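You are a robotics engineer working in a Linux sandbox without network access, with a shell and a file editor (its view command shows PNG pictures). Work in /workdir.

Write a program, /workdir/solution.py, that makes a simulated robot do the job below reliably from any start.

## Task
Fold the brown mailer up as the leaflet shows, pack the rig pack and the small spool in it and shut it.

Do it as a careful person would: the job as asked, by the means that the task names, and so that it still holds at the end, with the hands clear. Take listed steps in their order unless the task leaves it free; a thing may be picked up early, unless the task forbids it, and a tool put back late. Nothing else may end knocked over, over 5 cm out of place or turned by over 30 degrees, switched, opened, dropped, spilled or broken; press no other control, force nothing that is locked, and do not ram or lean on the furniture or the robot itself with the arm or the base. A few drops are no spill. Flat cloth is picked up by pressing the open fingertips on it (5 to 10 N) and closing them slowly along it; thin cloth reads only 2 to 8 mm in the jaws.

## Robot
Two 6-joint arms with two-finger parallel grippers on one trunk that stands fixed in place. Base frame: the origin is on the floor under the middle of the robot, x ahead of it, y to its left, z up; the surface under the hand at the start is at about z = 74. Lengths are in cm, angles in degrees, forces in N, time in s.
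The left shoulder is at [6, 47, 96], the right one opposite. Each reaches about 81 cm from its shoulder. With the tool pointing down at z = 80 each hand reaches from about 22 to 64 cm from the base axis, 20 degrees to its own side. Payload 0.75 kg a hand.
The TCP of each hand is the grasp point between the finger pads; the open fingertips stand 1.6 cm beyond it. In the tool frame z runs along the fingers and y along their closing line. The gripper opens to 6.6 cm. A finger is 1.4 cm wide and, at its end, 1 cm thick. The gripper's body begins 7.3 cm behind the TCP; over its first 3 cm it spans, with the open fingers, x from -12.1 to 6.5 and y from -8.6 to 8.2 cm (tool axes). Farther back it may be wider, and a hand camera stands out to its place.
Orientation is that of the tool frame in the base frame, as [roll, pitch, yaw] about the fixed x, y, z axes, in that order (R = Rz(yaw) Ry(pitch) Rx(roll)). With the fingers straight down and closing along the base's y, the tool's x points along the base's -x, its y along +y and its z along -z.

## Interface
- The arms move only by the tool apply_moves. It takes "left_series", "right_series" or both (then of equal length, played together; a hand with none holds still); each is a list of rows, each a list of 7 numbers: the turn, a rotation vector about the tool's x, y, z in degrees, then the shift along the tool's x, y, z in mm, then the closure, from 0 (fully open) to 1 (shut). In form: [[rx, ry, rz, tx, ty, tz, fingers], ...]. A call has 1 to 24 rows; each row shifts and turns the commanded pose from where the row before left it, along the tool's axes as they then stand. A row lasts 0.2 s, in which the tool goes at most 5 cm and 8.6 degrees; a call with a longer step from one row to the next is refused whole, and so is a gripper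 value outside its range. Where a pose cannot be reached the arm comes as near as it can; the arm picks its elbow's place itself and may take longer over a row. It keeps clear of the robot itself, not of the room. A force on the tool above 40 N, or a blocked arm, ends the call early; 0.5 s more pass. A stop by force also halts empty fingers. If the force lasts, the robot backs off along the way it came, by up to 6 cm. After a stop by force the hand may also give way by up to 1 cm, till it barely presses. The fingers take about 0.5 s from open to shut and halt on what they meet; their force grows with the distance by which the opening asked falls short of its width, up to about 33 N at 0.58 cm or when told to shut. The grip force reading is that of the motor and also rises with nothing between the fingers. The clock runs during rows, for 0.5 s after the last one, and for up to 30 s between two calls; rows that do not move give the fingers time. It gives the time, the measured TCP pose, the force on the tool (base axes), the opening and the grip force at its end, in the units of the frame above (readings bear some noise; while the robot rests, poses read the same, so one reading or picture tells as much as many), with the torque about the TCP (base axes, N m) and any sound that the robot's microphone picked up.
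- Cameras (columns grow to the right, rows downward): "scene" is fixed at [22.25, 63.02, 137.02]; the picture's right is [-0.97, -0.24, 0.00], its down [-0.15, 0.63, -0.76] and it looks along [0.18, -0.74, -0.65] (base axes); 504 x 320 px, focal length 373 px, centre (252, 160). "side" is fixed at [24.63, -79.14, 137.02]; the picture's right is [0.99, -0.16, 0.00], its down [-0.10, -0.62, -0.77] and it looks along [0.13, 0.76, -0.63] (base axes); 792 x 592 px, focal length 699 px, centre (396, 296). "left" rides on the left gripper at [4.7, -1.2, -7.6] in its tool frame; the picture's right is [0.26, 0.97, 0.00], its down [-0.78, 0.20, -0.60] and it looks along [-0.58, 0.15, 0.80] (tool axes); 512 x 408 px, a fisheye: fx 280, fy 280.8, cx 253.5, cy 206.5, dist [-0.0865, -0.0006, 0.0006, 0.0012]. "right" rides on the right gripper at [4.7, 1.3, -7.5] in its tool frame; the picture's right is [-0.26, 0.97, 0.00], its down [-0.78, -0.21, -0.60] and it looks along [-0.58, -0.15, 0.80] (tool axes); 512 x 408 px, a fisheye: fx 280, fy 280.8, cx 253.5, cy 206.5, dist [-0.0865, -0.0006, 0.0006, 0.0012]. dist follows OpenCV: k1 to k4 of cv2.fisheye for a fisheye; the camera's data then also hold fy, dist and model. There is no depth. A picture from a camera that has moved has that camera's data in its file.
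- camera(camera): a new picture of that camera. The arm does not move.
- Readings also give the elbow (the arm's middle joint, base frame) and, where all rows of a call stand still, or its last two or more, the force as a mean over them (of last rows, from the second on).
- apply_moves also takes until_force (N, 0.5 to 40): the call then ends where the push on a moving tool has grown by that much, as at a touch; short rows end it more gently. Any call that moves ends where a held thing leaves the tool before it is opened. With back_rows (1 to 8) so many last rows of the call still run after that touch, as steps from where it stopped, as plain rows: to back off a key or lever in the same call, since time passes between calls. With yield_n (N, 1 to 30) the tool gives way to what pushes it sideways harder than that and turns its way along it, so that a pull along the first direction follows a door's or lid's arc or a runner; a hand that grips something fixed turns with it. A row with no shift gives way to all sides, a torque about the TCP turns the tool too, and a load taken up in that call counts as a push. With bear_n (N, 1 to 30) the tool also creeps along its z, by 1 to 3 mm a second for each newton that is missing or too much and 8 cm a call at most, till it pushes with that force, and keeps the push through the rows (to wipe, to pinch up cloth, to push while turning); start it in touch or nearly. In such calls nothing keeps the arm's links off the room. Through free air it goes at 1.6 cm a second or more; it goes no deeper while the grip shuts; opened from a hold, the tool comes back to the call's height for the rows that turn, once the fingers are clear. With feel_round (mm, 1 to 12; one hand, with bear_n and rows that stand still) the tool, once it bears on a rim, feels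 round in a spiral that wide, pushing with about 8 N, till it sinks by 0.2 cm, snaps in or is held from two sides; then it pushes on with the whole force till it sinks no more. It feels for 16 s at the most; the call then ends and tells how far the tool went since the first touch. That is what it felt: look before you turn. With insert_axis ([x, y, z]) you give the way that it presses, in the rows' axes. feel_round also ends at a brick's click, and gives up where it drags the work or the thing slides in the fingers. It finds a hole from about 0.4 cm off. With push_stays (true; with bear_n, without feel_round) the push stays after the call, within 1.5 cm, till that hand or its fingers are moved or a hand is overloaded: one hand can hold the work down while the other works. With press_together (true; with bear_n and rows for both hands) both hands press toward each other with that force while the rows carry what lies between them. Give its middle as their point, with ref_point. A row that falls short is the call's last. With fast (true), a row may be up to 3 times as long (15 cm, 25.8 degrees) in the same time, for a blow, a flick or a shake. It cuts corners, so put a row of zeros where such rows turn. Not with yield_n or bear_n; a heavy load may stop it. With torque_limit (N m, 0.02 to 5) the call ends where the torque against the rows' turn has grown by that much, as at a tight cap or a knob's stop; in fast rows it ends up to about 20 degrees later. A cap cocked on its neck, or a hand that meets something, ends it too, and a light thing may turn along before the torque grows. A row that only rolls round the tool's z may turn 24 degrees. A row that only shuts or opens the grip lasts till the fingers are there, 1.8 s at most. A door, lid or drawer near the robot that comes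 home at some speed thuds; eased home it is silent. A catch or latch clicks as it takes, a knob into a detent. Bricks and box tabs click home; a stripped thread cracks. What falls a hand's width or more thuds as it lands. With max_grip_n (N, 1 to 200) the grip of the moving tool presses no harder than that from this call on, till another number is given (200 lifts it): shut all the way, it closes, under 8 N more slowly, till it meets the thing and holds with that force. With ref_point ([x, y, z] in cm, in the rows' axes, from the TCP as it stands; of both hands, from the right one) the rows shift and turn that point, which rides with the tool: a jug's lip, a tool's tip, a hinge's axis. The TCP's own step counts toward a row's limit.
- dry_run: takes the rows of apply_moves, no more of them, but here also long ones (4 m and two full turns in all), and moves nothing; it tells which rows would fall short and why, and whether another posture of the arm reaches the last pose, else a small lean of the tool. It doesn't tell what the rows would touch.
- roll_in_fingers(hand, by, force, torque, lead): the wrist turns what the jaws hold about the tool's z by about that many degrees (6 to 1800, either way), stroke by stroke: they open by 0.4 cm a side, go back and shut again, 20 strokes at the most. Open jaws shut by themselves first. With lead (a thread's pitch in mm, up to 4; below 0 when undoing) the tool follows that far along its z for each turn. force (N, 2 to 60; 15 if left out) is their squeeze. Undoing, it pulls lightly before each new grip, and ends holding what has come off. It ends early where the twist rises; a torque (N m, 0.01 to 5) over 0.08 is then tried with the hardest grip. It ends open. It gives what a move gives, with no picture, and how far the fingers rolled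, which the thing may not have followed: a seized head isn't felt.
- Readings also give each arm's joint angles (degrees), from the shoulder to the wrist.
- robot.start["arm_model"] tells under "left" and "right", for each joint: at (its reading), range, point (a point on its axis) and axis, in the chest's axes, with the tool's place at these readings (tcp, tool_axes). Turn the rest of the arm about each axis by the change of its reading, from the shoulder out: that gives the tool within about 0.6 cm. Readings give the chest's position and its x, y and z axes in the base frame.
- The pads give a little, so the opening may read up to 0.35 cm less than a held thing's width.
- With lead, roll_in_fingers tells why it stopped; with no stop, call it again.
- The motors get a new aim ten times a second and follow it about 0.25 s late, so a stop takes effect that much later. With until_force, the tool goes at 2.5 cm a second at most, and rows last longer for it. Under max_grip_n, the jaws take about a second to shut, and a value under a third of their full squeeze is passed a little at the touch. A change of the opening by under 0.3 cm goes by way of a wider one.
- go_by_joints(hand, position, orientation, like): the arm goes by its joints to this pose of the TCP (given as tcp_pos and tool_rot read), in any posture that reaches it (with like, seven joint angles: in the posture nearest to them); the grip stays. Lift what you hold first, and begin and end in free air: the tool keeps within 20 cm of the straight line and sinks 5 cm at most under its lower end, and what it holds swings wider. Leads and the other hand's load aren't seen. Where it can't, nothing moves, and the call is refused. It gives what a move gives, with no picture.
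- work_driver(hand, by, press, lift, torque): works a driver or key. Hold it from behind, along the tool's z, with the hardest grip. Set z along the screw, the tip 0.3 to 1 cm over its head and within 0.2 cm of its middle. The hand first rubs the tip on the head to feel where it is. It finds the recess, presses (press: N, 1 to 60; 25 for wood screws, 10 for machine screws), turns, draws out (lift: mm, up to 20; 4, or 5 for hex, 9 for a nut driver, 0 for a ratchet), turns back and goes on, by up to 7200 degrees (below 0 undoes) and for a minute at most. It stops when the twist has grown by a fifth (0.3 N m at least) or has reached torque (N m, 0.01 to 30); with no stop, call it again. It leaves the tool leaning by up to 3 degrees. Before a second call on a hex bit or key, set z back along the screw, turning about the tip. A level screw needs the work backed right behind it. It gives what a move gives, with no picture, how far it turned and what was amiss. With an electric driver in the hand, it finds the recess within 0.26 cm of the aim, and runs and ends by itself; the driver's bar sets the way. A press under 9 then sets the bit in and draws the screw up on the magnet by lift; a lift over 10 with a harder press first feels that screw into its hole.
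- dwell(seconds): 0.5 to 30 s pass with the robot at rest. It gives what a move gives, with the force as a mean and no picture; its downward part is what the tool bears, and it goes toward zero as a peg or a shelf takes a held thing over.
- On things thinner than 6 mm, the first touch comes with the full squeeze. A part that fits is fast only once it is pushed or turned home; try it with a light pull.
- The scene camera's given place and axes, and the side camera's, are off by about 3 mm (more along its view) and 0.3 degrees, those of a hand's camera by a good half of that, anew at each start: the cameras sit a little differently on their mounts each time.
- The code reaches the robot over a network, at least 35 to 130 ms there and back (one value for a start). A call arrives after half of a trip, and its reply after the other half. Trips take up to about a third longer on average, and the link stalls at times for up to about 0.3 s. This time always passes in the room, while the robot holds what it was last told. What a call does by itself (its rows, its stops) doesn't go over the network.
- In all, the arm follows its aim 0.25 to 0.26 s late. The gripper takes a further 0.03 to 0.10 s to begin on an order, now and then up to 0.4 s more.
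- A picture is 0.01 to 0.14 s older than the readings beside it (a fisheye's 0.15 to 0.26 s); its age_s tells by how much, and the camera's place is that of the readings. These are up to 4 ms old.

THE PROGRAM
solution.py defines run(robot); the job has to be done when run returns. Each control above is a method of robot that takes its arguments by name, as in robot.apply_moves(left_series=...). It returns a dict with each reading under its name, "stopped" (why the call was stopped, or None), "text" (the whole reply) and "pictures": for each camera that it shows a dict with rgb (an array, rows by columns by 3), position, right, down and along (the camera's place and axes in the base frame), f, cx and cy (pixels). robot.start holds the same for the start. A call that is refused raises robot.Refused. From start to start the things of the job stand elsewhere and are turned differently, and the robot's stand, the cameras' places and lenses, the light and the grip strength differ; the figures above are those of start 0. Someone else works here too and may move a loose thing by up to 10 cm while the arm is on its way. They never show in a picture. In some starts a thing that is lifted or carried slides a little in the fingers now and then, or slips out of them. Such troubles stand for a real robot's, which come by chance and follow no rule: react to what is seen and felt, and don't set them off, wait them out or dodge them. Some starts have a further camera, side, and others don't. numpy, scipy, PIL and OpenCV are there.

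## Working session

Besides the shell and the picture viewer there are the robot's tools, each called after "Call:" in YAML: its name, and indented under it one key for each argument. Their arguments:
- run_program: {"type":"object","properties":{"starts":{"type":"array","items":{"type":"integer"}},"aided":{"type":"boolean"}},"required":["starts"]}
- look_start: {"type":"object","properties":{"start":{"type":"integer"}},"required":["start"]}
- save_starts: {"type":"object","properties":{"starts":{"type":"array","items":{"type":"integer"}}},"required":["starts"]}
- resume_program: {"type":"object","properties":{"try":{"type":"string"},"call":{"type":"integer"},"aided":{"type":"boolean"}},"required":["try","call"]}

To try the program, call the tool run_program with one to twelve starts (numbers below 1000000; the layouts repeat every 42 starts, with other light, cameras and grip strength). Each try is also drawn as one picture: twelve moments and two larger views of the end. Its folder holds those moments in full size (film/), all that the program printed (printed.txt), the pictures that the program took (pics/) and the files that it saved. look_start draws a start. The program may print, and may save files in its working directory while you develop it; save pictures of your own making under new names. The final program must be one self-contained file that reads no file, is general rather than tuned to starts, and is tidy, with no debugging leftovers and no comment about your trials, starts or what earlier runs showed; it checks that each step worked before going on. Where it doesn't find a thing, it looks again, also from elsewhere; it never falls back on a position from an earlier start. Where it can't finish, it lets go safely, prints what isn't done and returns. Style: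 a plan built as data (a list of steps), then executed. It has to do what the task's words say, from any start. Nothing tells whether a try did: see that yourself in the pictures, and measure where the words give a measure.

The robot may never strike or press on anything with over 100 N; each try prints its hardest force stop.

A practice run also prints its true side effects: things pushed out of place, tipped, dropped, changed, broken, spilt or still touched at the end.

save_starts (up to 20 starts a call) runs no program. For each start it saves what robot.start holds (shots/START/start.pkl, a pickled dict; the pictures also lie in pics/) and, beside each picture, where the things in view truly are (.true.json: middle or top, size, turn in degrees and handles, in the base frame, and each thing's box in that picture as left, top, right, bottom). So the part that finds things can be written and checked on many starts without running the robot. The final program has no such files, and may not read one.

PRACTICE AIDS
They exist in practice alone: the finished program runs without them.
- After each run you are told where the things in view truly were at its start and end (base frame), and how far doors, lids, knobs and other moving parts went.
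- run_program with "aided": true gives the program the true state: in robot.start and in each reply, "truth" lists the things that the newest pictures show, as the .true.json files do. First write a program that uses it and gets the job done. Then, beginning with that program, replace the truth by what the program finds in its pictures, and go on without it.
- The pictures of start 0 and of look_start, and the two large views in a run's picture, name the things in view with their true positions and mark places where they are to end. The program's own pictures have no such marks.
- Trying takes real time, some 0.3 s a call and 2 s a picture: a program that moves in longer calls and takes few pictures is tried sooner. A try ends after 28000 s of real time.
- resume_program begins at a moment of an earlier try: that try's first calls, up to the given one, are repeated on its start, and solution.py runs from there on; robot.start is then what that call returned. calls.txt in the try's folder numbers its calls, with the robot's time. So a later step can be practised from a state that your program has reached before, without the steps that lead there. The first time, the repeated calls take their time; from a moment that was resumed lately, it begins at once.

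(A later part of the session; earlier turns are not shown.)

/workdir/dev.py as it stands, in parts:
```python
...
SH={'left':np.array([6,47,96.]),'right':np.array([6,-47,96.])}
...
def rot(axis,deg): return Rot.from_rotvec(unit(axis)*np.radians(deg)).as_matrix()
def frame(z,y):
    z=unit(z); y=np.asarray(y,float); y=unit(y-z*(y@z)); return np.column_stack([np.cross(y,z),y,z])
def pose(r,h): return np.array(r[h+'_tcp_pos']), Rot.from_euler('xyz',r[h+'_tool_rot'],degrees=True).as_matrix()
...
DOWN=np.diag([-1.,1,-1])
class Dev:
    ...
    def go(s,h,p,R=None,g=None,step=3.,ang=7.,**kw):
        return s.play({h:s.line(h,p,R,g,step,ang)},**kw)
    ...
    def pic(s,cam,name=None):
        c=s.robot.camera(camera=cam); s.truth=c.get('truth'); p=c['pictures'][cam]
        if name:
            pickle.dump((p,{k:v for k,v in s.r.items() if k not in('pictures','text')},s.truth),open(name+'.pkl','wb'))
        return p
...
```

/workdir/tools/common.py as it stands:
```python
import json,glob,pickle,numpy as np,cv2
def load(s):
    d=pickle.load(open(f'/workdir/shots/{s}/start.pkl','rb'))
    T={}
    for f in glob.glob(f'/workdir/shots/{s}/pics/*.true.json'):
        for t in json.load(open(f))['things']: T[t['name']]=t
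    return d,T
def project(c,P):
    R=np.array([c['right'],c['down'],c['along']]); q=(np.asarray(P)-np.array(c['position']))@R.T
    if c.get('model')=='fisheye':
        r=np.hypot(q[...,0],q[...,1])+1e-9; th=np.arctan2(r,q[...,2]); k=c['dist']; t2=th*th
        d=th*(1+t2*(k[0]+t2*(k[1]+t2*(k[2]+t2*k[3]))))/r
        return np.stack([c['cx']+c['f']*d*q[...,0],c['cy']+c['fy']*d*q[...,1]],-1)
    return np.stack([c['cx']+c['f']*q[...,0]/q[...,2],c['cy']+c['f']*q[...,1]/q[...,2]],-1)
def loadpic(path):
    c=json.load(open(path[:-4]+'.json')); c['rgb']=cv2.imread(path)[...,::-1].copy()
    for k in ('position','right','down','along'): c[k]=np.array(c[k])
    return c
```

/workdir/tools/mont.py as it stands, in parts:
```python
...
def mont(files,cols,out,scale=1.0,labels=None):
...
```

```bash
cd /workdir; cat $(ls -d runs/* | tail -1)/printed.txt | cut -c1-170
```

```text
go l t 2.0 cmd [33. 12. 84.] err [ 0.19 -0.39  1.01] [-0.6 -0.8 -0.8] F [-0.1, 0.2, 1.8] w 0.01
zero l t 2.9 cmd [33. 12. 84.] err [ 0.16 -0.4   0.9 ] [-0.9 -0.6 -0.4] F [0.8, -0.5, 1.3] w 0.01
zero l t 3.7 cmd [33. 12. 84.] err [ 0.17 -0.37  0.88] [-0.9 -0.6 -0.4] F [-0.1, -0.3, 1.0] w 0.01
x0.3 l t 4.5 cmd [33.3 12.  84. ] err [-0.06 -0.25  0.71] [-0.7 -0.4 -0.2] F [-1.3, 0.8, 0.9] w 0.01
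x0.3 l t 5.4 cmd [33.6 12.  84. ] err [-0.15 -0.14  0.59] [-0.6 -0.3 -0. ] F [-2.0, 1.7, 0.9] w 0.01
x0.3 l t 6.2 cmd [33.9 12.  84. ] err [-0.16 -0.14  0.6 ] [-0.6 -0.3 -0. ] F [-2.1, 1.4, 0.7] w 0.01
x-0.3 l t 7.1 cmd [33.6 12.  84. ] err [ 0.16 -0.14  0.61] [-0.6 -0.3 -0. ] F [-1.1, 0.2, 1.0] w 0.01
x-0.3 l t 7.9 cmd [33.3 12.  84. ] err [ 0.16 -0.2   0.48] [-0.5 -0.2 -0.3] F [2.1, -1.1, 0.6] w 0.01
x-0.3 l t 8.8 cmd [33. 12. 84.] err [ 0.19 -0.11  0.25] [-0.3  0.  -0.2] F [1.3, -0.8, -0.2] w 0.01
x-0.3 l t 9.6 cmd [32.7 12.  84. ] err [ 0.03 -0.04 -0.04] [ 0.   0.3 -0.3] F [1.9, -1.0, -1.2] w 0.01
x-0.3 l t 10.4 cmd [32.4 12.  84. ] err [ 0.12  0.01 -0.2 ] [ 0.1  0.4 -0.2] F [2.3, -1.8, -0.6] w 0.01
x2 l t 11.3 cmd [34.4 12.  84. ] err [-0.26  0.01  0.54] [-0.6 -0.2  0.1] F [-2.6, 1.6, 0.5] w 0.01
x-1.4 l t 12.1 cmd [33. 12. 84.] err [ 0.24 -0.15  0.05] [-0.2  0.  -0.4] F [2.6, -1.9, -0.2] w 0.01
y0.3 l t 13.0 cmd [33.  12.3 84. ] err [-0.09 -0.23 -0.26] [ 0.1  0.5 -0.4] F [2.3, -1.3, -1.2] w 0.01
y0.3 l t 13.8 cmd [33.  12.6 84. ] err [-0.15 -0.21 -0.44] [ 0.4  0.7 -0.4] F [3.0, -2.1, -1.6] w 0.01
y0.3 l t 14.7 cmd [33.  12.9 84. ] err [-0.22 -0.16 -0.51] [ 0.4  0.8 -0.4] F [2.6, -1.8, -1.9] w 0.01
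y-0.3 l t 15.5 cmd [33.  12.6 84. ] err [-0.22  0.16 -0.49] [ 0.3  0.8 -0.3] F [1.2, -0.2, -0.9] w 0.01
y-0.3 l t 16.3 cmd [33.  12.3 84. ] err [-0.33  0.27 -0.45] [ 0.3  0.9 -0.2] F [-0.2, 2.0, -0.7] w 0.01
y-0.3 l t 17.2 cmd [33. 12. 84.] err [-0.34  0.2  -0.22] [ 0.2  0.7 -0.2] F [0.0, 0.8, -0.4] w 0.01
y-0.3 l t 18.0 cmd [33.  11.7 84. ] err [-0.37  0.28 -0.12] [ 0.1  0.6 -0.2] F [-0.6, 1.2, 0.0] w 0.01
y-0.3 l t 18.9 cmd [33.  11.4 84. ] err [-0.25  0.23  0.16] [-0.2  0.3 -0.2] F [-1.9, 2.8, 0.5] w 0.01
y2 l t 19.7 cmd [33.  13.4 84. ] err [-0.   -0.14 -0.45] [ 0.2  0.5 -0.3] F [1.9, -2.8, -1.8] w 0.01
y-1.4 l t 20.5 cmd [33. 12. 84.] err [-0.16  0.21  0.12] [-0.2  0.3 -0.1] F [-1.3, 1.1, -0.4] w 0.01
z0.3 l t 21.4 cmd [33.  12.  84.3] err [-0.06  0.17 -0.11] [-0.1  0.2  0. ] F [-0.8, 2.0, -1.1] w 0.01
z0.3 l t 22.2 cmd [33.  12.  84.6] err [-0.09  0.2  -0.4 ] [0.2 0.4 0.1] F [-1.0, 1.8, -1.2] w 0.01
z0.3 l t 23.1 cmd [33.  12.  84.9] err [-0.19  0.28 -0.72] [ 0.5  0.7 -0. ] F [-0.8, 1.5, -1.7] w 0.01
z-0.3 l t 24.0 cmd [33.  12.  84.6] err [-0.18  0.25 -0.38] [ 0.4  0.7 -0.1] F [-0.5, -0.1, -1.1] w 0.01
z-0.3 l t 24.8 cmd [33.  12.  84.3] err [-0.16  0.14 -0.02] [ 0.1  0.5 -0.2] F [-0.7, 0.9, -0.9] w 0.01
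z-0.3 l t 25.7 cmd [33. 12. 84.] err [-0.01 -0.02  0.36] [-0.3  0.1 -0.1] F [0.5, 0.8, -0.2] w 0.01
z-0.3 l t 26.5 cmd [33.  12.  83.7] err [ 0.09 -0.08  0.71] [-0.6 -0.3 -0.2] F [0.4, 0.3, 0.9] w 0.01
z-0.3 l t 27.4 cmd [33.  12.  83.4] err [ 0.14 -0.17  0.89] [-0.8 -0.4 -0.1] F [0.2, 0.4, 0.9] w 0.01
z2 l t 28.2 cmd [33.  12.  85.4] err [-0.26  0.3  -0.98] [ 0.7  1.  -0. ] F [-0.6, 0.2, -2.0] w 0.01
z-1.4 l t 29.1 cmd [33. 12. 84.] err [ 0.08 -0.09  0.75] [-0.6 -0.3 -0.2] F [-0.3, 0.8, 1.1] w 0.01
pose 0 0 l t 32.0 cmd [31.  8. 88.] err [0.12 0.2  0.57] [-1.  -0.3  0.1] F [-1.1, 3.5, -0.3] w 6.6
[57.0, 25.7, 0.0, 87.7, 0.3, 65.6, 56.9]
pose 30 0 l t 33.9 cmd [31.  8. 88.] err [-0.19 -0.01 -0.65] [ 1.   0.6 -0.4] F [1.6, -2.8, -0.3] w 6.6
[49.5, 17.3, 0.0, 109.6, 34.0, 35.5, 24.2]
pose 30 0 l t 35.1 cmd [31.  8. 82.] err [ 0.16 -0.28  1.09] [-0.7 -0.8 -0.5] F [0.7, -1.0, 1.2] w 6.6
[49.3, 22.7, 0.0, 112.1, 44.5, 28.0, 11.8]
pose 50 0 l t 36.5 cmd [31.  8. 84.] err [ 0.12 -0.17  0.09] [ 0.5 -0.5 -0.3] F [1.1, -1.8, -0.8] w 6.6
[43.7, 22.8, 0.0, 121.3, 94.9, 33.5, -40.6]
pose 30 -45 l t 39.1 cmd [31.  8. 86.] err [-0.14  0.36 -0.68] [0.9 0.7 0.2] F [-0.1, 0.5, -0.4] w 6.6
[49.1, 19.3, 0.0, 111.5, 37.4, 32.4, 65.3]
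pose 30 45 l t 42.5 cmd [31.  8. 86.] err [-0.16  0.21 -0.54] [0.6 0.8 0.4] F [0.6, -0.2, -0.9] w 6.6
[49.2, 19.2, 0.0, 111.3, 37.7, 32.5, -24.5]
pose 30 90 l t 44.7 cmd [31.  8. 86.] err [-0.15  0.25 -0.54] [0.8 0.8 0.5] F [-0.7, -0.6, -1.1] w 6.6
[49.2, 19.2, 0.0, 111.3, 37.1, 32.5, -68.9]
pose 30 0 l t 48.1 cmd [31.  8. 88.] err [-0.15  0.23 -0.89] [ 0.9  0.6 -0. ] F [0.2, -0.3, -1.0] w 6.6
[49.2, 17.3, 0.0, 110.4, 34.7, 34.9, 23.5]
pose 30 -90 l t 51.5 cmd [31.  8. 88.] err [-0.15  0.18 -0.76] [ 0.7  0.6 -0.1] F [0.7, 0.0, -1.0] w 6.6
[49.2, 17.2, 0.0, 110.3, 34.9, 35.0, 113.3]
pose 30 -135 l t 53.7 cmd [31.  8. 88.] err [-0.16  0.13 -0.7 ] [ 0.6  0.5 -0.3] F [0.1, 0.2, -1.3] w 6.6
[49.2, 17.1, 0.0, 110.3, 34.8, 35.0, 158.3]
pose 30 0 l t 58.5 cmd [31.  8. 88.] err [-0.15  0.12 -0.55] [0.6 0.8 0.1] F [-0.4, 0.2, -1.3] w 6.6
[49.2, 17.0, 0.0, 110.1, 34.7, 35.3, 23.8]
go r t 64.6 cmd [ 33. -12.  84.] err [ 0.42 -0.28  0.31] [-0.5 -0.8 -0. ] F [-1.0, -0.2, 0.5] w 0.0
zero r t 65.4 cmd [ 33. -12.  84.] err [ 0.45 -0.22  0.25] [-0.5 -0.7 -0.1] F [-1.1, -0.4, 1.2] w 0.0
zero r t 66.2 cmd [ 33. -12.  84.] err [ 0.45 -0.21  0.25] [-0.5 -0.7 -0.1] F [-0.1, -0.6, 0.0] w 0.0
x0.3 r t 67.1 cmd [ 33.3 -12.   84. ] err [ 0.12 -0.21  0.14] [-0.6 -0.7 -0. ] F [-1.9, -1.8, 0.5] w 0.0
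x0.3 r t 67.9 cmd [ 33.6 -12.   84. ] err [ 0.09 -0.1   0.17] [-0.4 -0.6 -0.1] F [-2.5, -2.0, 0.8] w 0.0
x0.3 r t 68.8 cmd [ 33.9 -12.   84. ] err [ 0.05 -0.15  0.17] [-0.5 -0.6 -0.1] F [-2.1, -1.3, 0.5] w 0.0
x-0.3 r t 69.6 cmd [ 33.6 -12.   84. ] err [ 0.36 -0.15  0.17] [-0.5 -0.6 -0.1] F [0.6, -0.1, 0.9] w 0.0
x-0.3 r t 70.5 cmd [ 33.3 -12.   84. ] err [ 0.38 -0.14  0.06] [-0.6 -0.5  0.1] F [0.9, 0.8, 0.3] w 0.0
x-0.3 r t 71.3 cmd [ 33. -12.  84.] err [ 0.36 -0.18 -0.17] [-0.8 -0.3 -0. ] F [2.0, -0.1, -0.1] w 0.0
x-0.3 r t 72.2 cmd [ 32.7 -12.   84. ] err [ 0.3  -0.28 -0.42] [-1.1 -0.1  0.2] F [1.1, 1.4, -0.5] w 0.0
x-0.3 r t 73.0 cmd [ 32.4 -12.   84. ] err [ 0.26 -0.3  -0.67] [-1.2  0.1  0.2] F [1.7, 1.3, -0.2] w 0.0
x2 r t 74.0 cmd [ 34.4 -12.   84. ] err [-0.06 -0.1   0.15] [-0.4 -0.6 -0.1] F [-2.3, -1.5, 0.0] w 0.0
x-1.4 r t 74.8 cmd [ 33. -12.  84.] err [ 0.31 -0.3  -0.58] [-1.1 -0.   0.1] F [1.7, 0.9, -0.2] w 0.0
y0.3 r t 75.7 cmd [ 33.  -11.7  84. ] err [ 0.01 -0.45 -0.61] [-1.2  0.3 -0.1] F [-0.3, -1.6, -0.5] w 0.0
y0.3 r t 76.5 cmd [ 33.  -11.4  84. ] err [-0.05 -0.46 -0.48] [-1.1  0.2  0. ] F [-0.8, -0.3, 0.0] w 0.0
y0.3 r t 77.3 cmd [ 33.  -11.1  84. ] err [-0.06 -0.41 -0.3 ] [-1.   0.1  0. ] F [-0.6, -1.7, 0.3] w 0.0
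y-0.3 r t 78.2 cmd [ 33.  -11.4  84. ] err [-0.04 -0.09 -0.29] [-0.9 -0.1  0.2] F [-1.0, -1.0, 0.7] w 0.0
y-0.3 r t 79.0 cmd [ 33.  -11.7  84. ] err [ 0.09  0.09 -0.3 ] [-0.8 -0.2  0.2] F [1.5, 2.1, 0.2] w 0.0
y-0.3 r t 79.9 cmd [ 33. -12.  84.] err [ 0.06  0.05 -0.5 ] [-1.  -0.   0.2] F [0.1, 1.4, 0.9] w 0.0
y-0.3 r t 80.8 cmd [ 33.  -12.3  84. ] err [-0.03  0.   -0.74] [-1.2  0.3  0.2] F [1.4, 2.9, -0.8] w 0.0
y-0.3 r t 81.6 cmd [ 33.  -12.6  84. ] err [-0.11 -0.1  -0.95] [-1.4  0.5  0.2] F [2.4, 2.3, -1.0] w 0.0
y2 r t 82.5 cmd [ 33.  -10.6  84. ] err [ 0.08 -0.38  0.04] [-0.6 -0.3 -0.1] F [-2.0, -1.3, 0.5] w 0.0
y-1.4 r t 83.3 cmd [ 33. -12.  84.] err [ 0.07  0.   -0.59] [-1.1 -0.   0.2] F [1.9, 1.5, -0.9] w 0.0
z0.3 r t 84.1 cmd [ 33.  -12.   84.3] err [ 0.12 -0.16 -0.93] [-1.2  0.1  0. ] F [1.3, 1.2, -2.0] w 0.0
z0.3 r t 85.0 cmd [ 33.  -12.   84.6] err [ 0.08 -0.22 -1.13] [-1.4  0.3  0. ] F [1.3, 1.3, -2.8] w 0.0
z0.3 r t 85.8 cmd [ 33.  -12.   84.9] err [-0.   -0.26 -1.03] [-1.4  0.3  0. ] F [1.9, 1.2, -2.0] w 0.0
z-0.3 r t 86.8 cmd [ 33.  -12.   84.6] err [-0.   -0.25 -0.7 ] [-1.3  0.3  0. ] F [1.0, 1.7, -0.1] w 0.0
z-0.3 r t 87.6 cmd [ 33.  -12.   84.3] err [ 0.05 -0.18 -0.35] [-1.   0.1  0.1] F [0.4, 0.6, 0.1] w 0.0
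z-0.3 r t 88.4 cmd [ 33. -12.  84.] err [ 0.19 -0.06  0.01] [-0.7 -0.4  0.1] F [1.0, 1.4, 0.2] w 0.0
z-0.3 r t 89.3 cmd [ 33.  -12.   83.7] err [0.27 0.03 0.35] [-0.4 -0.7  0.2] F [0.0, 1.0, 0.8] w 0.0
z-0.3 r t 90.1 cmd [ 33.  -12.   83.4] err [0.3  0.07 0.51] [-0.2 -0.8  0.1] F [0.4, 0.6, 1.7] w 0.0
z2 r t 91.0 cmd [ 33.  -12.   85.4] err [-0.06 -0.38 -1.35] [-1.7  0.6 -0.1] F [-0.4, -0.1, -2.8] w 0.0
z-1.4 r t 91.8 cmd [ 33. -12.  84.] err [0.3  0.03 0.38] [-0.4 -0.7  0.2] F [-0.5, -0.5, 1.3] w 0.0
pose 0 0 r t 94.7 cmd [31. -2. 88.] err [ 0.19 -0.37 -0.08] [-0.1 -0.7 -0. ] F [-1.8, -3.4, 1.1] w 6.59
[60.8, 36.1, 0.0, 71.0, -0.7, 72.6, 61.0]
pose 30 0 r t 96.5 cmd [31. -2. 88.] err [-0.02 -0.22 -1.5 ] [-2.3  0.3  0.6] F [2.1, 2.8, -0.8] w 6.59
[54.7, 25.6, 0.0, 97.4, 27.2, 37.4, 35.1]
pose 30 0 r t 97.7 cmd [31. -2. 82.] err [0.15 0.15 0.5 ] [-0.3 -0.7  0.5] F [0.5, 0.7, 1.1] w 6.59
[54.6, 29.9, 0.0, 99.8, 34.8, 29.7, 26.5]
pose 50 0 r t 99.1 cmd [31. -2. 84.] err [ 0.01 -0.21 -1.51] [-2.2 -0.3  0.3] F [2.0, 2.1, -2.0] w 6.59
[50.1, 29.7, 0.0, 110.9, 91.5, 28.4, -31.5]
pose 30 -45 r t 101.7 cmd [31. -2. 86.] err [ 0.09 -0.59 -1.78] [-2.   0.5 -0.3] F [0.4, -0.9, -1.7] w 6.59
[54.3, 27.6, 0.0, 99.3, 30.1, 33.8, -12.7]
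pose 30 45 r t 105.1 cmd [31. -2. 86.] err [ 0.03 -0.49 -1.64] [-2.1  0.1  0.6] F [1.5, 1.2, -1.6] w 6.59
[54.4, 27.5, 0.0, 99.1, 29.9, 34.0, 76.7]
pose 30 90 r t 107.5 cmd [31. -2. 86.] err [ 0.07 -0.45 -1.59] [-1.9  0.1  0.3] F [0.4, 2.1, -1.1] w 6.59
[54.4, 27.4, 0.0, 99.1, 29.9, 33.8, 121.9]
pose 30 0 r t 110.9 cmd [31. -2. 88.] err [ 0.06 -0.46 -1.89] [-2.2  0.6 -0.3] F [0.0, -0.2, -1.6] w 6.59
[54.4, 25.7, 0.0, 98.0, 27.7, 36.6, 35.2]
pose 30 90 r t 114.3 cmd [31. -2. 88.] err [ 0.03 -0.37 -1.58] [-2.1  0.2  0.3] F [-0.5, -0.5, -2.5] w 6.59
[54.5, 25.4, 0.0, 97.9, 27.5, 36.7, 124.9]
pose 30 135 r t 116.6 cmd [31. -2. 88.] err [ 0.07 -0.25 -1.46] [-1.7 -0.   0.4] F [1.9, 2.3, -1.4] w 6.59
[54.6, 25.4, 0.0, 97.9, 27.8, 36.5, 169.5]
pose 30 0 r t 121.4 cmd [31. -2. 88.] err [ 0.07 -0.34 -1.42] [-1.9  0.3 -0.3] F [0.5, -0.3, -0.4] w 6.59
[54.5, 25.2, 0.0, 97.9, 27.5, 36.7, 35.5]
..........................................................................................................................................................................
```

```bash
cd /workdir
cat > tools/fit0.py <<'E'
import sys; sys.path.insert(0,'/workdir/tools'); sys.path.insert(0,'/workdir')
from common import *
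from dev import *
from scipy.optimize import least_squares
from scipy.ndimage import map_coordinates
HALF=[(0,26.2),(5.1,26.2),(6.2,25.9),(7.0,25.1),(7.3,24),(7.3,21.05),(7.85,21.05),(7.85,20.35),(12.7,18.65),(12.7,15.5),(11.5,13.7),(10.3,12.4),(9,11.55),(8.4,11.2),(8.55,10.8),(10.8,10.65),(13.3,9.2),(13.3,6),(13.1,5.35),(14.7,5.3),(14.7,4.95),(20.95,4.6),(20.95,.95),(21.3,.9),(21.3,-.9),(20.95,-.95),(20.95,-4.6),(14.7,-4.95),(14.7,-5.3),(13.1,-5.35),(13.3,-6),(13.3,-9.15),(10.8,-10.6),(8.55,-10.75),(8.55,-10.95),(1.05,-10.95),(.75,-10.2),(0,-9.9)]
OUT=np.array(HALF+[(-x,y) for x,y in HALF[-2:0:-1]],float)
def samples(step=.5):
    P=[];N=[]
    for a,b in zip(OUT,np.roll(OUT,-1,0)):
        L=np.linalg.norm(b-a); n=int(L/step)
        if L<1: continue
        t=(b-a)/L
        for k in range(n): P.append(a+(b-a)*(k+.5)/n); N.append([-t[1],t[0]])
    return np.array(P),np.array(N)
P2,N2=samples()
def feat(rgb):
    im=cv2.GaussianBlur(rgb.astype(np.float32),(0,0),.8)
    return (im[...,0]-im[...,2])/(im.sum(-1)+30), im.sum(-1)
def moved(c,x,about):
    R=Rot.from_rotvec(np.radians(x[3:])).as_matrix(); o=dict(c)
    o['position']=about+R@(c['position']-about)+x[:3]
    for k in('right','down','along'): o[k]=R@c[k]
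    return o
def fit(c,centre,yaw,about,prior=(2,10)):
    Rz=rot([0,0,1],yaw); W=lambda p:np.c_[p,np.zeros(len(p))]@Rz.T+[centre[0],centre[1],74.25]
    P=W(P2);Q=W(P2+N2*.1); f,lum=feat(c['rgb']); x=np.zeros(6)
    for rng in (30,22,14,8,5,3,3):
        m=moved(c,x,about); u=project(m,P); n=project(m,Q)-u; n/=np.linalg.norm(n,axis=1,keepdims=True)
        s=np.arange(-rng-3,rng+3.01,.5); uv=u[:,None]+n[:,None]*s[None,:,None]
        F=map_coordinates(f,[uv[...,1],uv[...,0]],order=1,cval=np.nan); L=map_coordinates(lum,[uv[...,1],uv[...,0]],order=1,cval=0)
        G=F[:,4:-8]-F[:,8:-4]; G=np.where((L[:,12:]>.55*np.percentile(lum,70))&(L[:,:-12]>.55*np.percentile(lum,70)),G,0); G=np.nan_to_num(G); k=G.argmax(1); ok=G.max(1)>.05
        ok&=((P-m['position'])@m['along'])>1
        tgt=u+n*s[6:-6][k][:,None]
        def res(x): return np.r_[((project(moved(c,x,about),P[ok])-tgt[ok])*n[ok]).sum(1),x[:3]/prior[0],x[3:]/prior[1]]
        r=least_squares(res,x,loss='cauchy',f_scale=max(.7,rng/5)); x=r.x
    return x,ok.sum(),np.median(abs(r.fun[:-6])),project(moved(c,x,about),P),ok,np.sqrt(np.diag(np.linalg.inv(r.jac.T@r.jac)))
if __name__=='__main__':
    from mont import mont
    ims=[]
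    for k in range(22):
        c,r,T=pickle.load(open(f'/workdir/runs/005_start0/p{k:02d}.pkl','rb')); h='left' if k<11 else 'right'
        p,R=pose(r,h); x,n,e,u,ok,sd=fit(c,[35.6,3.3],-72,p)
        print(k,h,'pos',x[:3],'rot base',x[3:].round(1),'tool',(R.T@x[3:]).round(1),n,round(e,2),sd[:3].max().round(2))
        im=c['rgb'][...,::-1].copy()
        for q,o in zip(u,ok): cv2.circle(im,tuple(np.round(q).astype(int)),1,(0,255,0) if o else (0,0,255),-1)
        ims.append(im)
    mont(ims,6,'/workdir/view/a.png',.62,range(22))
    for s in range(14):
        d,T=load(s); m=T['brown mailer']; p,R=pose(d,'left'); x,n,e,u,ok,sd=fit(d['pictures']['left'],m['centre'],m['yaw'],p)
        print('start',s,'pos',x[:3],'tool',(R.T@x[3:]).round(1),n,round(e,2),sd[:3].max().round(2))
E
python3 tools/fit0.py
```

```text
0 left pos [-0.14 -0.27 -0.04] rot base [ 0.1 -1.5  0.8] tool [-0.1 -1.5 -0.8] 195 0.12 0.06
1 left pos [-0.24 -0.15 -0.15] rot base [ 0.8 -0.9  0.6] tool [-0.8 -1.1 -0.1] 199 0.02 0.05
2 left pos [-0.35 -0.19  0.05] rot base [ 0.7 -0.9  0.3] tool [-0.7 -0.9  0.2] 171 0.06 0.05
3 left pos [-0.54 -0.12 -0.26] rot base [ 1.4 -0.4 -0.1] tool [-1.4 -0.2  0.4] 183 0.04 0.04
4 left pos [-0.26 -0.11 -0.11] rot base [ 0.7 -0.8  0.5] tool [ 0.2 -1.2 -0. ] 156 0.05 0.06
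5 left pos [-0.32 -0.21 -0.11] rot base [ 0.6 -0.8  1. ] tool [-1.2 -0.4 -0.5] 167 0.03 0.06
6 left pos [-0.38 -0.29 -0.11] rot base [ 0.3 -0.8  0.8] tool [-1.1  0.2 -0.3] 125 0.11 0.08
7 left pos [-0.26 -0.17 -0.16] rot base [ 0.7 -1.   0.4] tool [-0.7 -1.   0.1] 199 0.02 0.06
8 left pos [-0.34 -0.12 -0.16] rot base [ 0.9 -1.1 -0. ] tool [ 1.  -0.9  0.6] 132 0.02 0.07
9 left pos [-0.25 -0.15 -0.08] rot base [ 0.7 -0.5  0.4] tool [ 0.9 -0.1 -0.1] 91 0.04 0.13
10 left pos [-0.26 -0.17 -0.09] rot base [ 0.7 -0.8  0.8] tool [-0.7 -1.1 -0.3] 198 0.02 0.05
11 right pos [-0.33 -0.05  0.01] rot base [2.2 1.2 2.4] tool [-2.2  1.2 -2.4] 173 0.02 0.07
12 right pos [ 0.29 -0.37  0.3 ] rot base [ 1.3 -1.3  1.2] tool [-1.2 -0.6 -1.7] 182 0.01 0.06
13 right pos [ 0.41 -0.49  0.53] rot base [ 1.4 -1.5  0.7] tool [-1.4 -1.  -1.3] 159 0.01 0.05
14 right pos [ 0.76 -0.94 -0.1 ] rot base [-0.3 -2.5 -0.3] tool [ 0.3 -1.9 -1.7] 155 0.01 0.05
15 right pos [ 0.4  -0.5   0.21] rot base [ 2.1 -1.   0.8] tool [-1.1 -1.8 -1.1] 134 0.04 0.04
16 right pos [ 0.4  -0.43  0.26] rot base [ 1.7 -1.4  0.9] tool [-1.8  0.6 -1.5] 136 0.05 0.07
17 right pos [ 0.44 -0.41  0.23] rot base [ 1.3 -1.6  0.8] tool [-1.1  1.3 -1.5] 98 0.06 0.07
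18 right pos [ 0.27 -0.34  0.29] rot base [ 1.7 -1.   0.4] tool [-1.8 -0.6 -0.8] 179 0.01 0.06
19 right pos [ 0.37 -0.37  0.25] rot base [ 1.7 -1.5  1. ] tool [-0.9  1.7 -1.6] 101 0.11 0.08
20 right pos [ 0.38 -0.46  0.29] rot base [ 1.5 -1.6  1. ] tool [ 0.4  1.7 -1.7] 83 0.2 0.17
21 right pos [ 0.27 -0.32  0.32] rot base [ 1.7 -0.9  0.5] tool [-1.7 -0.5 -0.9] 178 0.01 0.06
start 0 pos [-0.13 -0.36  0.11] tool [-0.7 -1.6 -1.4] 216 0.01 0.15
start 1 pos [-0.31 -0.04  0.42] tool [1.9 1.  3.5] 216 0.02 0.2
start 2 pos [0.09 0.14 0.04] tool [-0.8 -1.1  1.2] 192 0.03 0.12
start 3 pos [ 0.34  0.27 -0.1 ] tool [-0.9 -0.7  0.2] 240 0.01 0.15
start 4 pos [0.2  0.83 0.09] tool [-2.7  0.4  0.8] 198 0.04 0.15
start 5 pos [ 0.07 -0.24  0.13] tool [ 3.8  0.4 -0.1] 184 0.03 0.16
start 6 pos [ 0.21 -0.19 -0.18] tool [-2.1 -1.3  0.9] 223 0.06 0.19
start 7 pos [ 0.    0.34 -0.15] tool [-1.4  1.6 -0.4] 246 0.01 0.14
start 8 pos [0.23 1.28 0.87] tool [ 1.3  6.  -0.5] 224 0.02 0.16
start 9 pos [ 0.48  0.51 -0.07] tool [-3.3 -1.7  3.4] 251 0.02 0.19
start 10 pos [-0.36 -0.18  0.27] tool [1.1 0.  2.7] 223 0.01 0.19
start 11 pos [-0.02  0.22  0.22] tool [-0.9  1.  -0.5] 232 0.04 0.14
start 12 pos [ 0.24 -0.11 -0.16] tool [ 0.3 -1.6  3.1] 196 0.04 0.23
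start 13 pos [ 0.19 -0.59 -0.19] tool [-2.3 -5.1  3.9] 273 0.0 0.18
```

View /workdir/view/a.png

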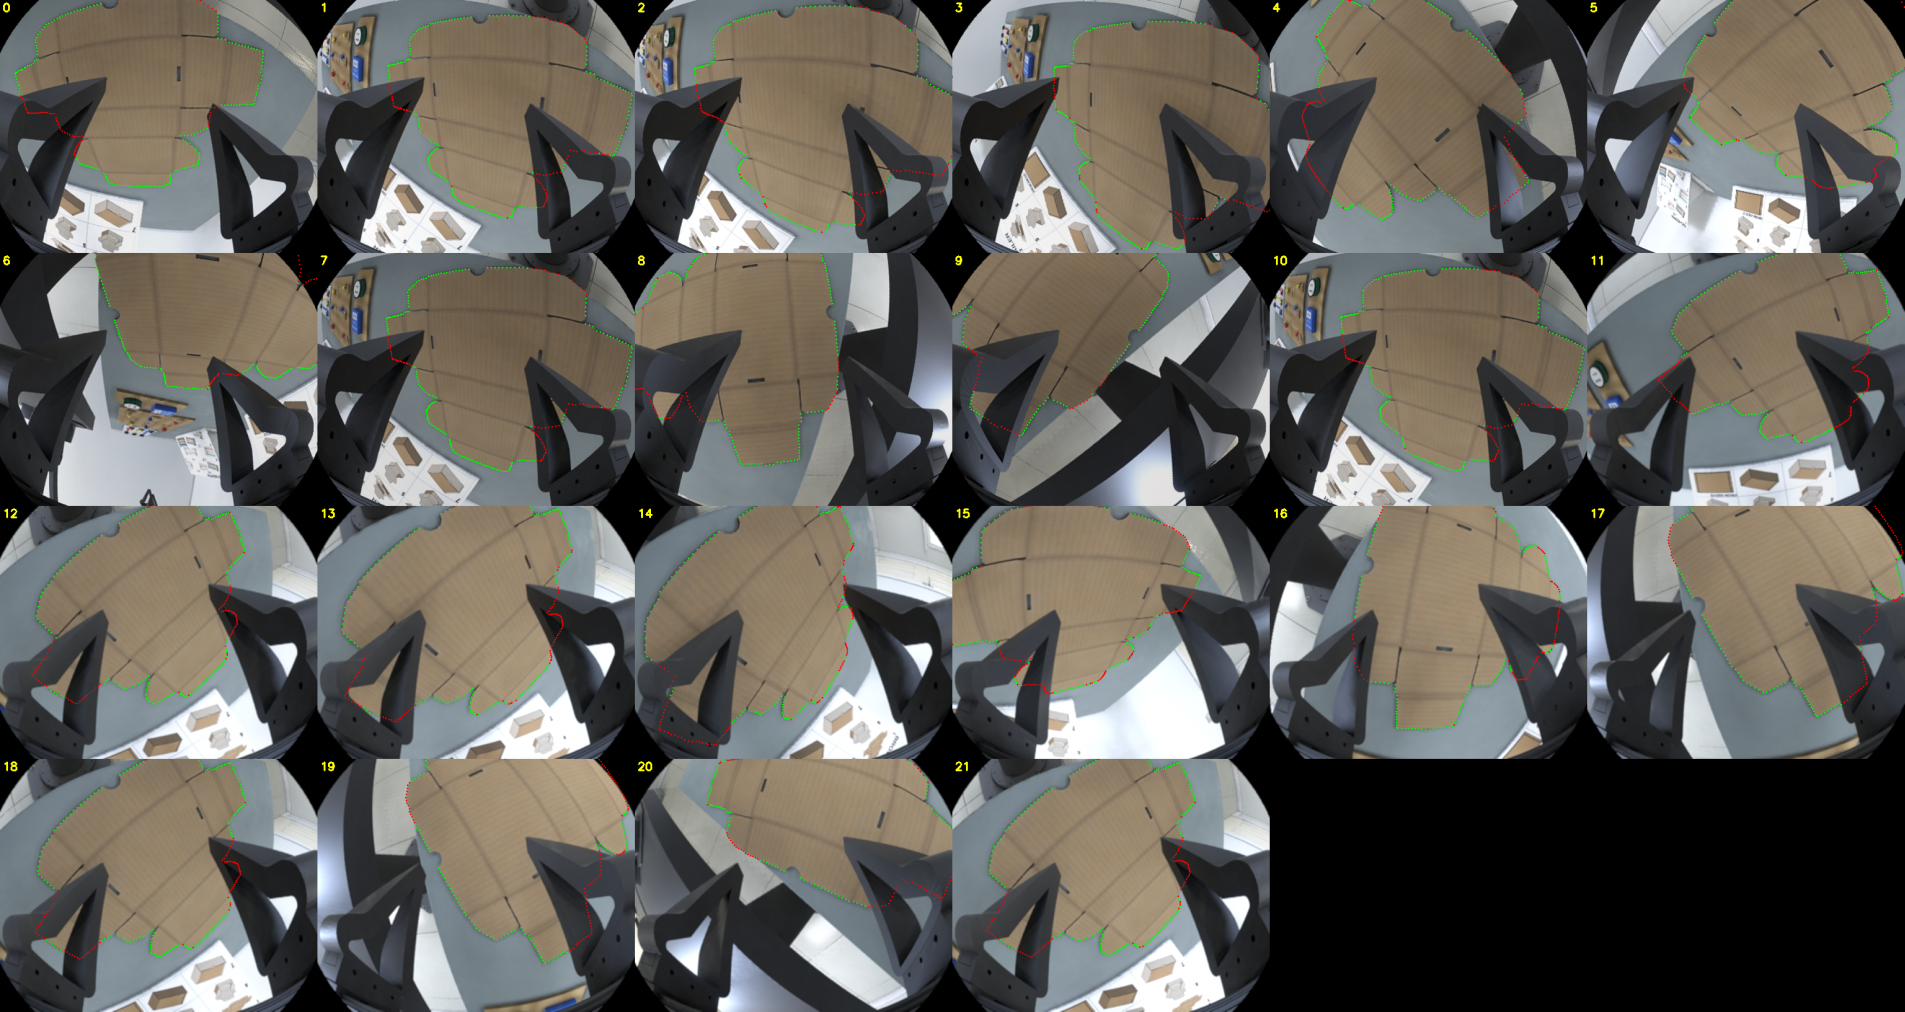

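```bash
cd /workdir; cat >> dev.py <<'E'
SIGN={'left':-1,'right':1}
TOOL=np.array([[0,0,1.],[0,1,0],[-1,0,0]])
LO=np.array([-175,-104,2,-175,-105,-175.]);HI=np.array([175,70,178,175,126,175.])
X_,Y_,Z_=np.eye(3)
def fk(h,q):
    s=SIGN[h]; A=rot(Z_,s*q[0]); e=SH[h]+A@rot(Y_,q[1])@[5.955,0,30]; B=A@rot(Y_,q[1]+q[2]-90); w=e+B@[30,0,0]
    R=B@rot(X_,s*q[3])@rot(Y_,q[4])@rot(X_,s*q[5])@TOOL
    return w+19.97*R[:,2],R
def ik(h,p,R,near=None):
    s=SIGN[h]; w=np.asarray(p)-19.97*R[:,2]-SH[h]; az=np.degrees(np.arctan2(w[1],w[0])); r=np.hypot(w[0],w[1]); D=np.linalg.norm(w); L=30.585
    if D>60.55: return None
    up=np.degrees(np.arctan2(w[2],r)+np.arccos((L*L+D*D-900)/(2*L*D))); q2=90-11.227-up
    q4=180-np.degrees(np.arccos((L*L+900-D*D)/(2*L*30)))+11.227
    M=(rot(Z_,az)@rot(Y_,q2+q4-90)).T@R@TOOL.T
    b=np.degrees(np.arccos(np.clip(M[0,0],-1,1))); a=np.degrees(np.arctan2(M[1,0],-M[2,0])); c=np.degrees(np.arctan2(M[0,1],M[0,2]))
    wrap=lambda v:(v+180)%360-180
    sols=[np.array([s*az,q2,q4,s*a,b,s*c]),np.array([s*az,q2,q4,wrap(s*a+180),-b,wrap(s*c+180)])]
    if near is None: return sols[0]
    return min(sols,key=lambda q:abs(q-near).sum())
def joints(r,h): return np.delete(np.array(r[h+'_joint angles']),2)
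E
cat > solution.py <<'E'
import sys; sys.path.insert(0,'/workdir')
from dev import *
def run(robot):
    d=Dev(robot); rng=np.random.default_rng(1)
    T={t['name']:t for t in robot.start['truth']}; m=np.array(T['brown mailer']['centre'])
    k=0
    for h,sg in (('left',1),('right',-1)):
        o='right' if sg>0 else 'left'
        d.go(o,[30,-sg*42,102],DOWN)
        for i in range(24):
            while 1:
                p=np.array([m[0]+rng.uniform(-5,6),m[1]+sg*rng.uniform(-4,16),rng.uniform(84,92)])
                az=np.radians(rng.uniform(-40,100)); t=np.radians(rng.uniform(0,45))
                R=frame([np.sin(az)*np.sin(t),-sg*np.cos(az)*np.sin(t),-np.cos(t)],[0,1,0])@rot(Z_,rng.uniform(-60,60))
                q=ik(h,p,R)
                if q is not None and q[1]<60 and q[2]>35 and q[4]>22 and abs(q[3])<110 and abs(q[5])<150: break
            d.go(h,p,R,0); d.pic(h,f'p{k:02d}'); k+=1
            for j in range(2):
                d.go(h,p+rng.normal(size=3)*[1,1,1],R@rot(rng.normal(size=3),4),step=1)
    pickle.dump(d.log,open('log.pkl','wb'))
    print('.'*1500)
E
```

```text
(no output)
```

Call:
run_program:
  starts: [8,13]
  aided: true

```text
start 8: the program ran to its end; ended at 221 s after 194 calls; force stops 0; side effects: none; picture: runs/006_start8/film.png
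truly, at the start (base frame, cm): brown mailer middle [37.9, 9.3, 74.1], turned -60.0 degrees; rig pack middle [46.7, -27.6, 75.7], turned -103.0 degrees; brown mailer inside top [38.3, 9.5, 74.3], turned -60.0 degrees; small spool middle [37.6, -25.5, 75.7], turned -103.0 degrees; order board middle [42.3, -26.6, 74.4], turned -103.0 degrees; brown mailer front wall middle [31.0, 5.3, 74.1], turned to 0.0 degrees (shut 90.0, open 0.0); brown mailer left front ear middle [25.7, 14.7, 74.1], turned to -0.0 degrees (shut 90.0, open 0.0); red beaded hook middle [45.9, -46.2, 75.6], turned -76.0 degrees; brown mailer back wall middle [44.9, 13.3, 74.1], turned to -0.0 degrees (shut 90.0, open 0.0); brown mailer left outer wall middle [32.1, 19.5, 74.1], turned to -0.0 degrees (shut 90.0, open 0.0); brown mailer right front ear middle [36.4, -4.0, 74.1], turned to -0.0 degrees (shut 90.0, open 0.0); brown mailer right outer wall middle [43.8, -0.9, 74.1], turned to -0.0 degrees (shut 90.0, open 0.0); brown mailer left wall top middle [30.4, 22.3, 74.1], turned to -0.0 degrees (shut 90.0, open 0.0); brown mailer left back ear middle [39.4, 22.6, 74.1], turned to 0.0 degrees (shut 90.0, open 0.0); blue beaded hook middle [36.2, -47.6, 75.6], turned -96.0 degrees; brown mailer right back ear middle [50.1, 3.9, 74.1], turned to 0.0 degrees (shut 90.0, open 0.0)
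truly, at the end (base frame, cm): brown mailer middle [37.9, 9.3, 74.1], turned -60.0 degrees; rig pack middle [46.7, -27.6, 75.7], turned -103.0 degrees; brown mailer inside top [38.3, 9.5, 74.3], turned -60.0 degrees; small spool middle [37.6, -25.5, 75.7], turned -103.0 degrees; brown mailer right front ear middle [36.4, -4.0, 74.1], turned to -0.0 degrees (shut 90.0, open 0.0); brown mailer right wall top middle [45.4, -3.7, 74.1], turned to -0.0 degrees (shut 90.0, open 0.0); brown mailer right inner wall middle [46.9, -6.4, 74.1], turned to -0.0 degrees (shut 90.0, open 0.0); brown mailer right outer wall middle [43.8, -0.9, 74.1], turned to -0.0 degrees (shut 90.0, open 0.0); brown mailer right back ear middle [50.1, 3.9, 74.1], turned to 0.0 degrees (shut 90.0, open 0.0); brown mailer front wall middle [31.0, 5.3, 74.1], turned to 0.0 degrees (shut 90.0, open 0.0); order board middle [42.3, -26.6, 74.4], turned -103.0 degrees; brown mailer back wall middle [44.9, 13.3, 74.1], turned to -0.0 degrees (shut 90.0, open 0.0); brown mailer right lid wing middle [56.6, 8.7, 74.1], turned to 0.0 degrees (shut 90.0, open 0.0); brown mailer left front ear middle [25.7, 14.7, 74.1], turned to -0.0 degrees (shut 90.0, open 0.0); brown mailer lid middle [51.7, 17.2, 74.1], turned to -0.0 degrees (shut 90.0, open 0.0); brown mailer left outer wall middle [32.1, 19.5, 74.1], turned to -0.0 degrees (shut 90.0, open 0.0)
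truly, parts that move: brown mailer front wall turns from 90 (shut) to 0 (open) degrees: 0 at the start, 0 to 0 on the way, 0 at the end; brown mailer left front ear turns from 90 (shut) to 0 (open) degrees: -0 at the start, -0 to -0 on the way, -0 at the end; brown mailer back wall turns from 90 (shut) to 0 (open) degrees: -0 at the start, -0 to -0 on the way, -0 at the end; brown mailer left outer wall turns from 90 (shut) to 0 (open) degrees: -0 at the start, -0 to -0 on the way, -0 at the end; brown mailer right front ear turns from 90 (shut) to 0 (open) degrees: -0 at the start, -0 to -0 on the way, -0 at the end; brown mailer right outer wall turns from 90 (shut) to 0 (open) degrees: -0 at the start, -0 to -0 on the way, -0 at the end; brown mailer left wall top turns from 90 (shut) to 0 (open) degrees: -0 at the start, -0 to -0 on the way, -0 at the end; brown mailer left back ear turns from 90 (shut) to 0 (open) degrees: 0 at the start, 0 to 0 on the way, 0 at the end
................................................................................................................................................................................................................................................................................................................................................................................................................................................................................................................................................................................................................................................................................................................................................................................................................................................................................................................................................................................................................................................................................................................................................................................................................................................................................................................................................................................................................................................................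............................................................................................

start 13: the program ran to its end; ended at 220 s after 194 calls; force stops 0; side effects: none; picture: runs/006_start13/film.png
truly, at the start (base frame, cm): brown mailer middle [37.4, 14.4, 74.1], turned -76.0 degrees; rig pack middle [43.8, -16.5, 75.7], turned -98.0 degrees; brown mailer inside top [37.7, 14.5, 74.3], turned -76.0 degrees; small spool middle [34.6, -15.1, 75.7], turned -98.0 degrees; order board middle [39.3, -15.8, 74.4], turned -98.0 degrees; brown mailer right inner wall middle [41.8, -3.2, 74.1], turned to -0.0 degrees (shut 90.0, open 0.0); brown mailer right wall top middle [41.0, -0.2, 74.1], turned to -0.0 degrees (shut 90.0, open 0.0); brown mailer right front ear middle [32.3, 2.0, 74.1], turned to -0.0 degrees (shut 90.0, open 0.0); brown mailer right outer wall middle [40.2, 3.0, 74.1], turned to -0.0 degrees (shut 90.0, open 0.0); brown mailer right back ear middle [47.7, 5.9, 74.1], turned to 0.0 degrees (shut 90.0, open 0.0); brown mailer front wall middle [29.6, 12.4, 74.1], turned to 0.0 degrees (shut 90.0, open 0.0); brown mailer left front ear middle [27.1, 22.8, 74.1], turned to -0.0 degrees (shut 90.0, open 0.0); brown mailer left outer wall middle [34.5, 25.8, 74.1], turned to -0.0 degrees (shut 90.0, open 0.0); brown mailer back wall middle [45.2, 16.3, 74.1], turned to -0.0 degrees (shut 90.0, open 0.0); yellow beaded hook middle [27.7, -35.8, 75.6], turned -82.0 degrees; brown mailer left wall top middle [33.7, 28.9, 74.1], turned to -0.0 degrees (shut 90.0, open 0.0)
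truly, at the end (base frame, cm): brown mailer middle [37.4, 14.4, 74.1], turned -76.0 degrees; rig pack middle [43.8, -16.5, 75.7], turned -98.0 degrees; brown mailer inside top [37.7, 14.5, 74.3], turned -76.0 degrees; small spool middle [34.6, -15.1, 75.7], turned -98.0 degrees; brown mailer right wall top middle [41.0, -0.2, 74.1], turned to -0.0 degrees (shut 90.0, open 0.0); brown mailer right outer wall middle [40.2, 3.0, 74.1], turned to -0.0 degrees (shut 90.0, open 0.0); brown mailer right inner wall middle [41.8, -3.2, 74.1], turned to -0.0 degrees (shut 90.0, open 0.0); brown mailer right back ear middle [47.7, 5.9, 74.1], turned to 0.0 degrees (shut 90.0, open 0.0); brown mailer right front ear middle [32.3, 2.0, 74.1], turned to -0.0 degrees (shut 90.0, open 0.0); brown mailer right lid wing middle [55.3, 8.8, 74.1], turned to 0.0 degrees (shut 90.0, open 0.0); brown mailer back wall middle [45.2, 16.3, 74.1], turned to -0.0 degrees (shut 90.0, open 0.0); order board middle [39.3, -15.8, 74.4], turned -98.0 degrees; brown mailer front wall middle [29.6, 12.4, 74.1], turned to 0.0 degrees (shut 90.0, open 0.0); brown mailer lid middle [52.8, 18.3, 74.1], turned to -0.0 degrees (shut 90.0, open 0.0); brown mailer left back ear middle [42.4, 26.7, 74.1], turned to 0.0 degrees (shut 90.0, open 0.0); brown mailer tuck flap middle [60.1, 20.1, 74.1], turned to -0.0 degrees (shut 90.0, open 0.0)
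truly, parts that move: brown mailer right inner wall turns from 90 (shut) to 0 (open) degrees: -0 at the start, -0 to -0 on the way, -0 at the end; brown mailer right wall top turns from 90 (shut) to 0 (open) degrees: -0 at the start, -0 to -0 on the way, -0 at the end; brown mailer right front ear turns from 90 (shut) to 0 (open) degrees: -0 at the start, -0 to -0 on the way, -0 at the end; brown mailer right outer wall turns from 90 (shut) to 0 (open) degrees: -0 at the start, -0 to -0 on the way, -0 at the end; brown mailer right back ear turns from 90 (shut) to 0 (open) degrees: 0 at the start, 0 to 0 on the way, 0 at the end; brown mailer front wall turns from 90 (shut) to 0 (open) degrees: 0 at the start, 0 to 0 on the way, 0 at the end; brown mailer left front ear turns from 90 (shut) to 0 (open) degrees: -0 at the start, -0 to -0 on the way, -0 at the end; brown mailer left outer wall turns from 90 (shut) to 0 (open) degrees: -0 at the start, -0 to -0 on the way, -0 at the end
.......................................................................................................................................................................................................................................................................................................................................................................................................................................................................................................................................................................................................................................................................................................................................................................................................................................................................................................................................................................................................................................................................................................................................................................................................................................................................................................................................................................................................................................................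.....................................................................................................
```

```bash
cd /workdir; ls runs; cat > tools/an1.py <<'E'
import sys; sys.path.insert(0,'/workdir')
from dev import *
import glob
for run in sys.argv[1:]:
  log=pickle.load(open(run+'/log.pkl','rb'))
  for h in SH:
    Q=[];C=[]
    for r,c in log:
        q=joints(r,h); qc=ik(h,*c[h],q); qm=ik(h,*pose(r,h),q)
        if qc is None or qm is None: continue
        if len(C) and abs(qc-C[-1]).max()<1e-6: continue
        Q.append(qm);C.append(qc)
    Q=np.array(Q);C=np.array(C); dq=np.diff(Q,axis=0); E=(Q-C)[1:]
    print(run,h,len(Q),'ik-vs-read',abs(qm-q).max().round(2))
    for j in range(6):
        a=E[dq[:,j]>.4,j]; b=E[dq[:,j]<-.4,j]
        print(j,'up %.2f+-%.2f down %.2f+-%.2f  d=%.2f off=%.2f'%(a.mean(),a.std(),b.mean(),b.std(),(b.mean()-a.mean())/2,(a.mean()+b.mean())/2))
E
python3 tools/an1.py $(ls -d runs/* | tail -2)
```

```text
004_start0
005_start0
006_start13
006_start8
runs/006_start13 left 74 ik-vs-read 0.15
0 up -0.32+-0.15 down 0.15+-0.13  d=0.24 off=-0.09
1 up -0.74+-0.15 down 1.20+-0.54  d=0.97 off=0.23
2 up -0.55+-0.22 down 0.49+-0.26  d=0.52 off=-0.03
3 up 0.03+-0.33 down 0.75+-0.62  d=0.36 off=0.39
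4 up -0.15+-0.28 down 0.43+-0.29  d=0.29 off=0.14
5 up -0.75+-0.57 down 0.08+-0.37  d=0.42 off=-0.34
runs/006_start13 right 73 ik-vs-read 0.14
0 up -0.10+-0.10 down 0.18+-0.08  d=0.14 off=0.04
1 up -0.67+-0.22 down 1.56+-0.98  d=1.12 off=0.45
2 up -0.66+-0.43 down 0.43+-0.45  d=0.55 off=-0.12
3 up -0.54+-0.25 down 0.17+-0.32  d=0.35 off=-0.19
4 up -0.08+-0.31 down 0.45+-0.40  d=0.26 off=0.19
5 up -0.23+-0.28 down 0.32+-0.32  d=0.28 off=0.05
runs/006_start8 left 74 ik-vs-read 0.1
0 up -0.28+-0.17 down 0.05+-0.21  d=0.16 off=-0.11
1 up -0.90+-0.21 down 1.16+-0.34  d=1.03 off=0.13
2 up -0.46+-0.25 down 0.57+-0.34  d=0.52 off=0.05
3 up 0.37+-0.44 down 0.91+-0.54  d=0.27 off=0.64
4 up -0.13+-0.37 down 0.52+-0.39  d=0.33 off=0.20
5 up -1.04+-0.48 down -0.44+-0.55  d=0.30 off=-0.74
runs/006_start8 right 73 ik-vs-read 0.09
0 up -0.15+-0.13 down 0.13+-0.09  d=0.14 off=-0.01
1 up -0.25+-0.25 down 1.85+-1.07  d=1.05 off=0.80
2 up -0.72+-0.48 down 0.14+-0.43  d=0.43 off=-0.29
3 up -1.16+-0.31 down -0.57+-0.34  d=0.30 off=-0.86
4 up -0.02+-0.35 down 0.47+-0.44  d=0.25 off=0.23
5 up 0.00+-0.42 down 0.57+-0.43  d=0.28 off=0.29
```

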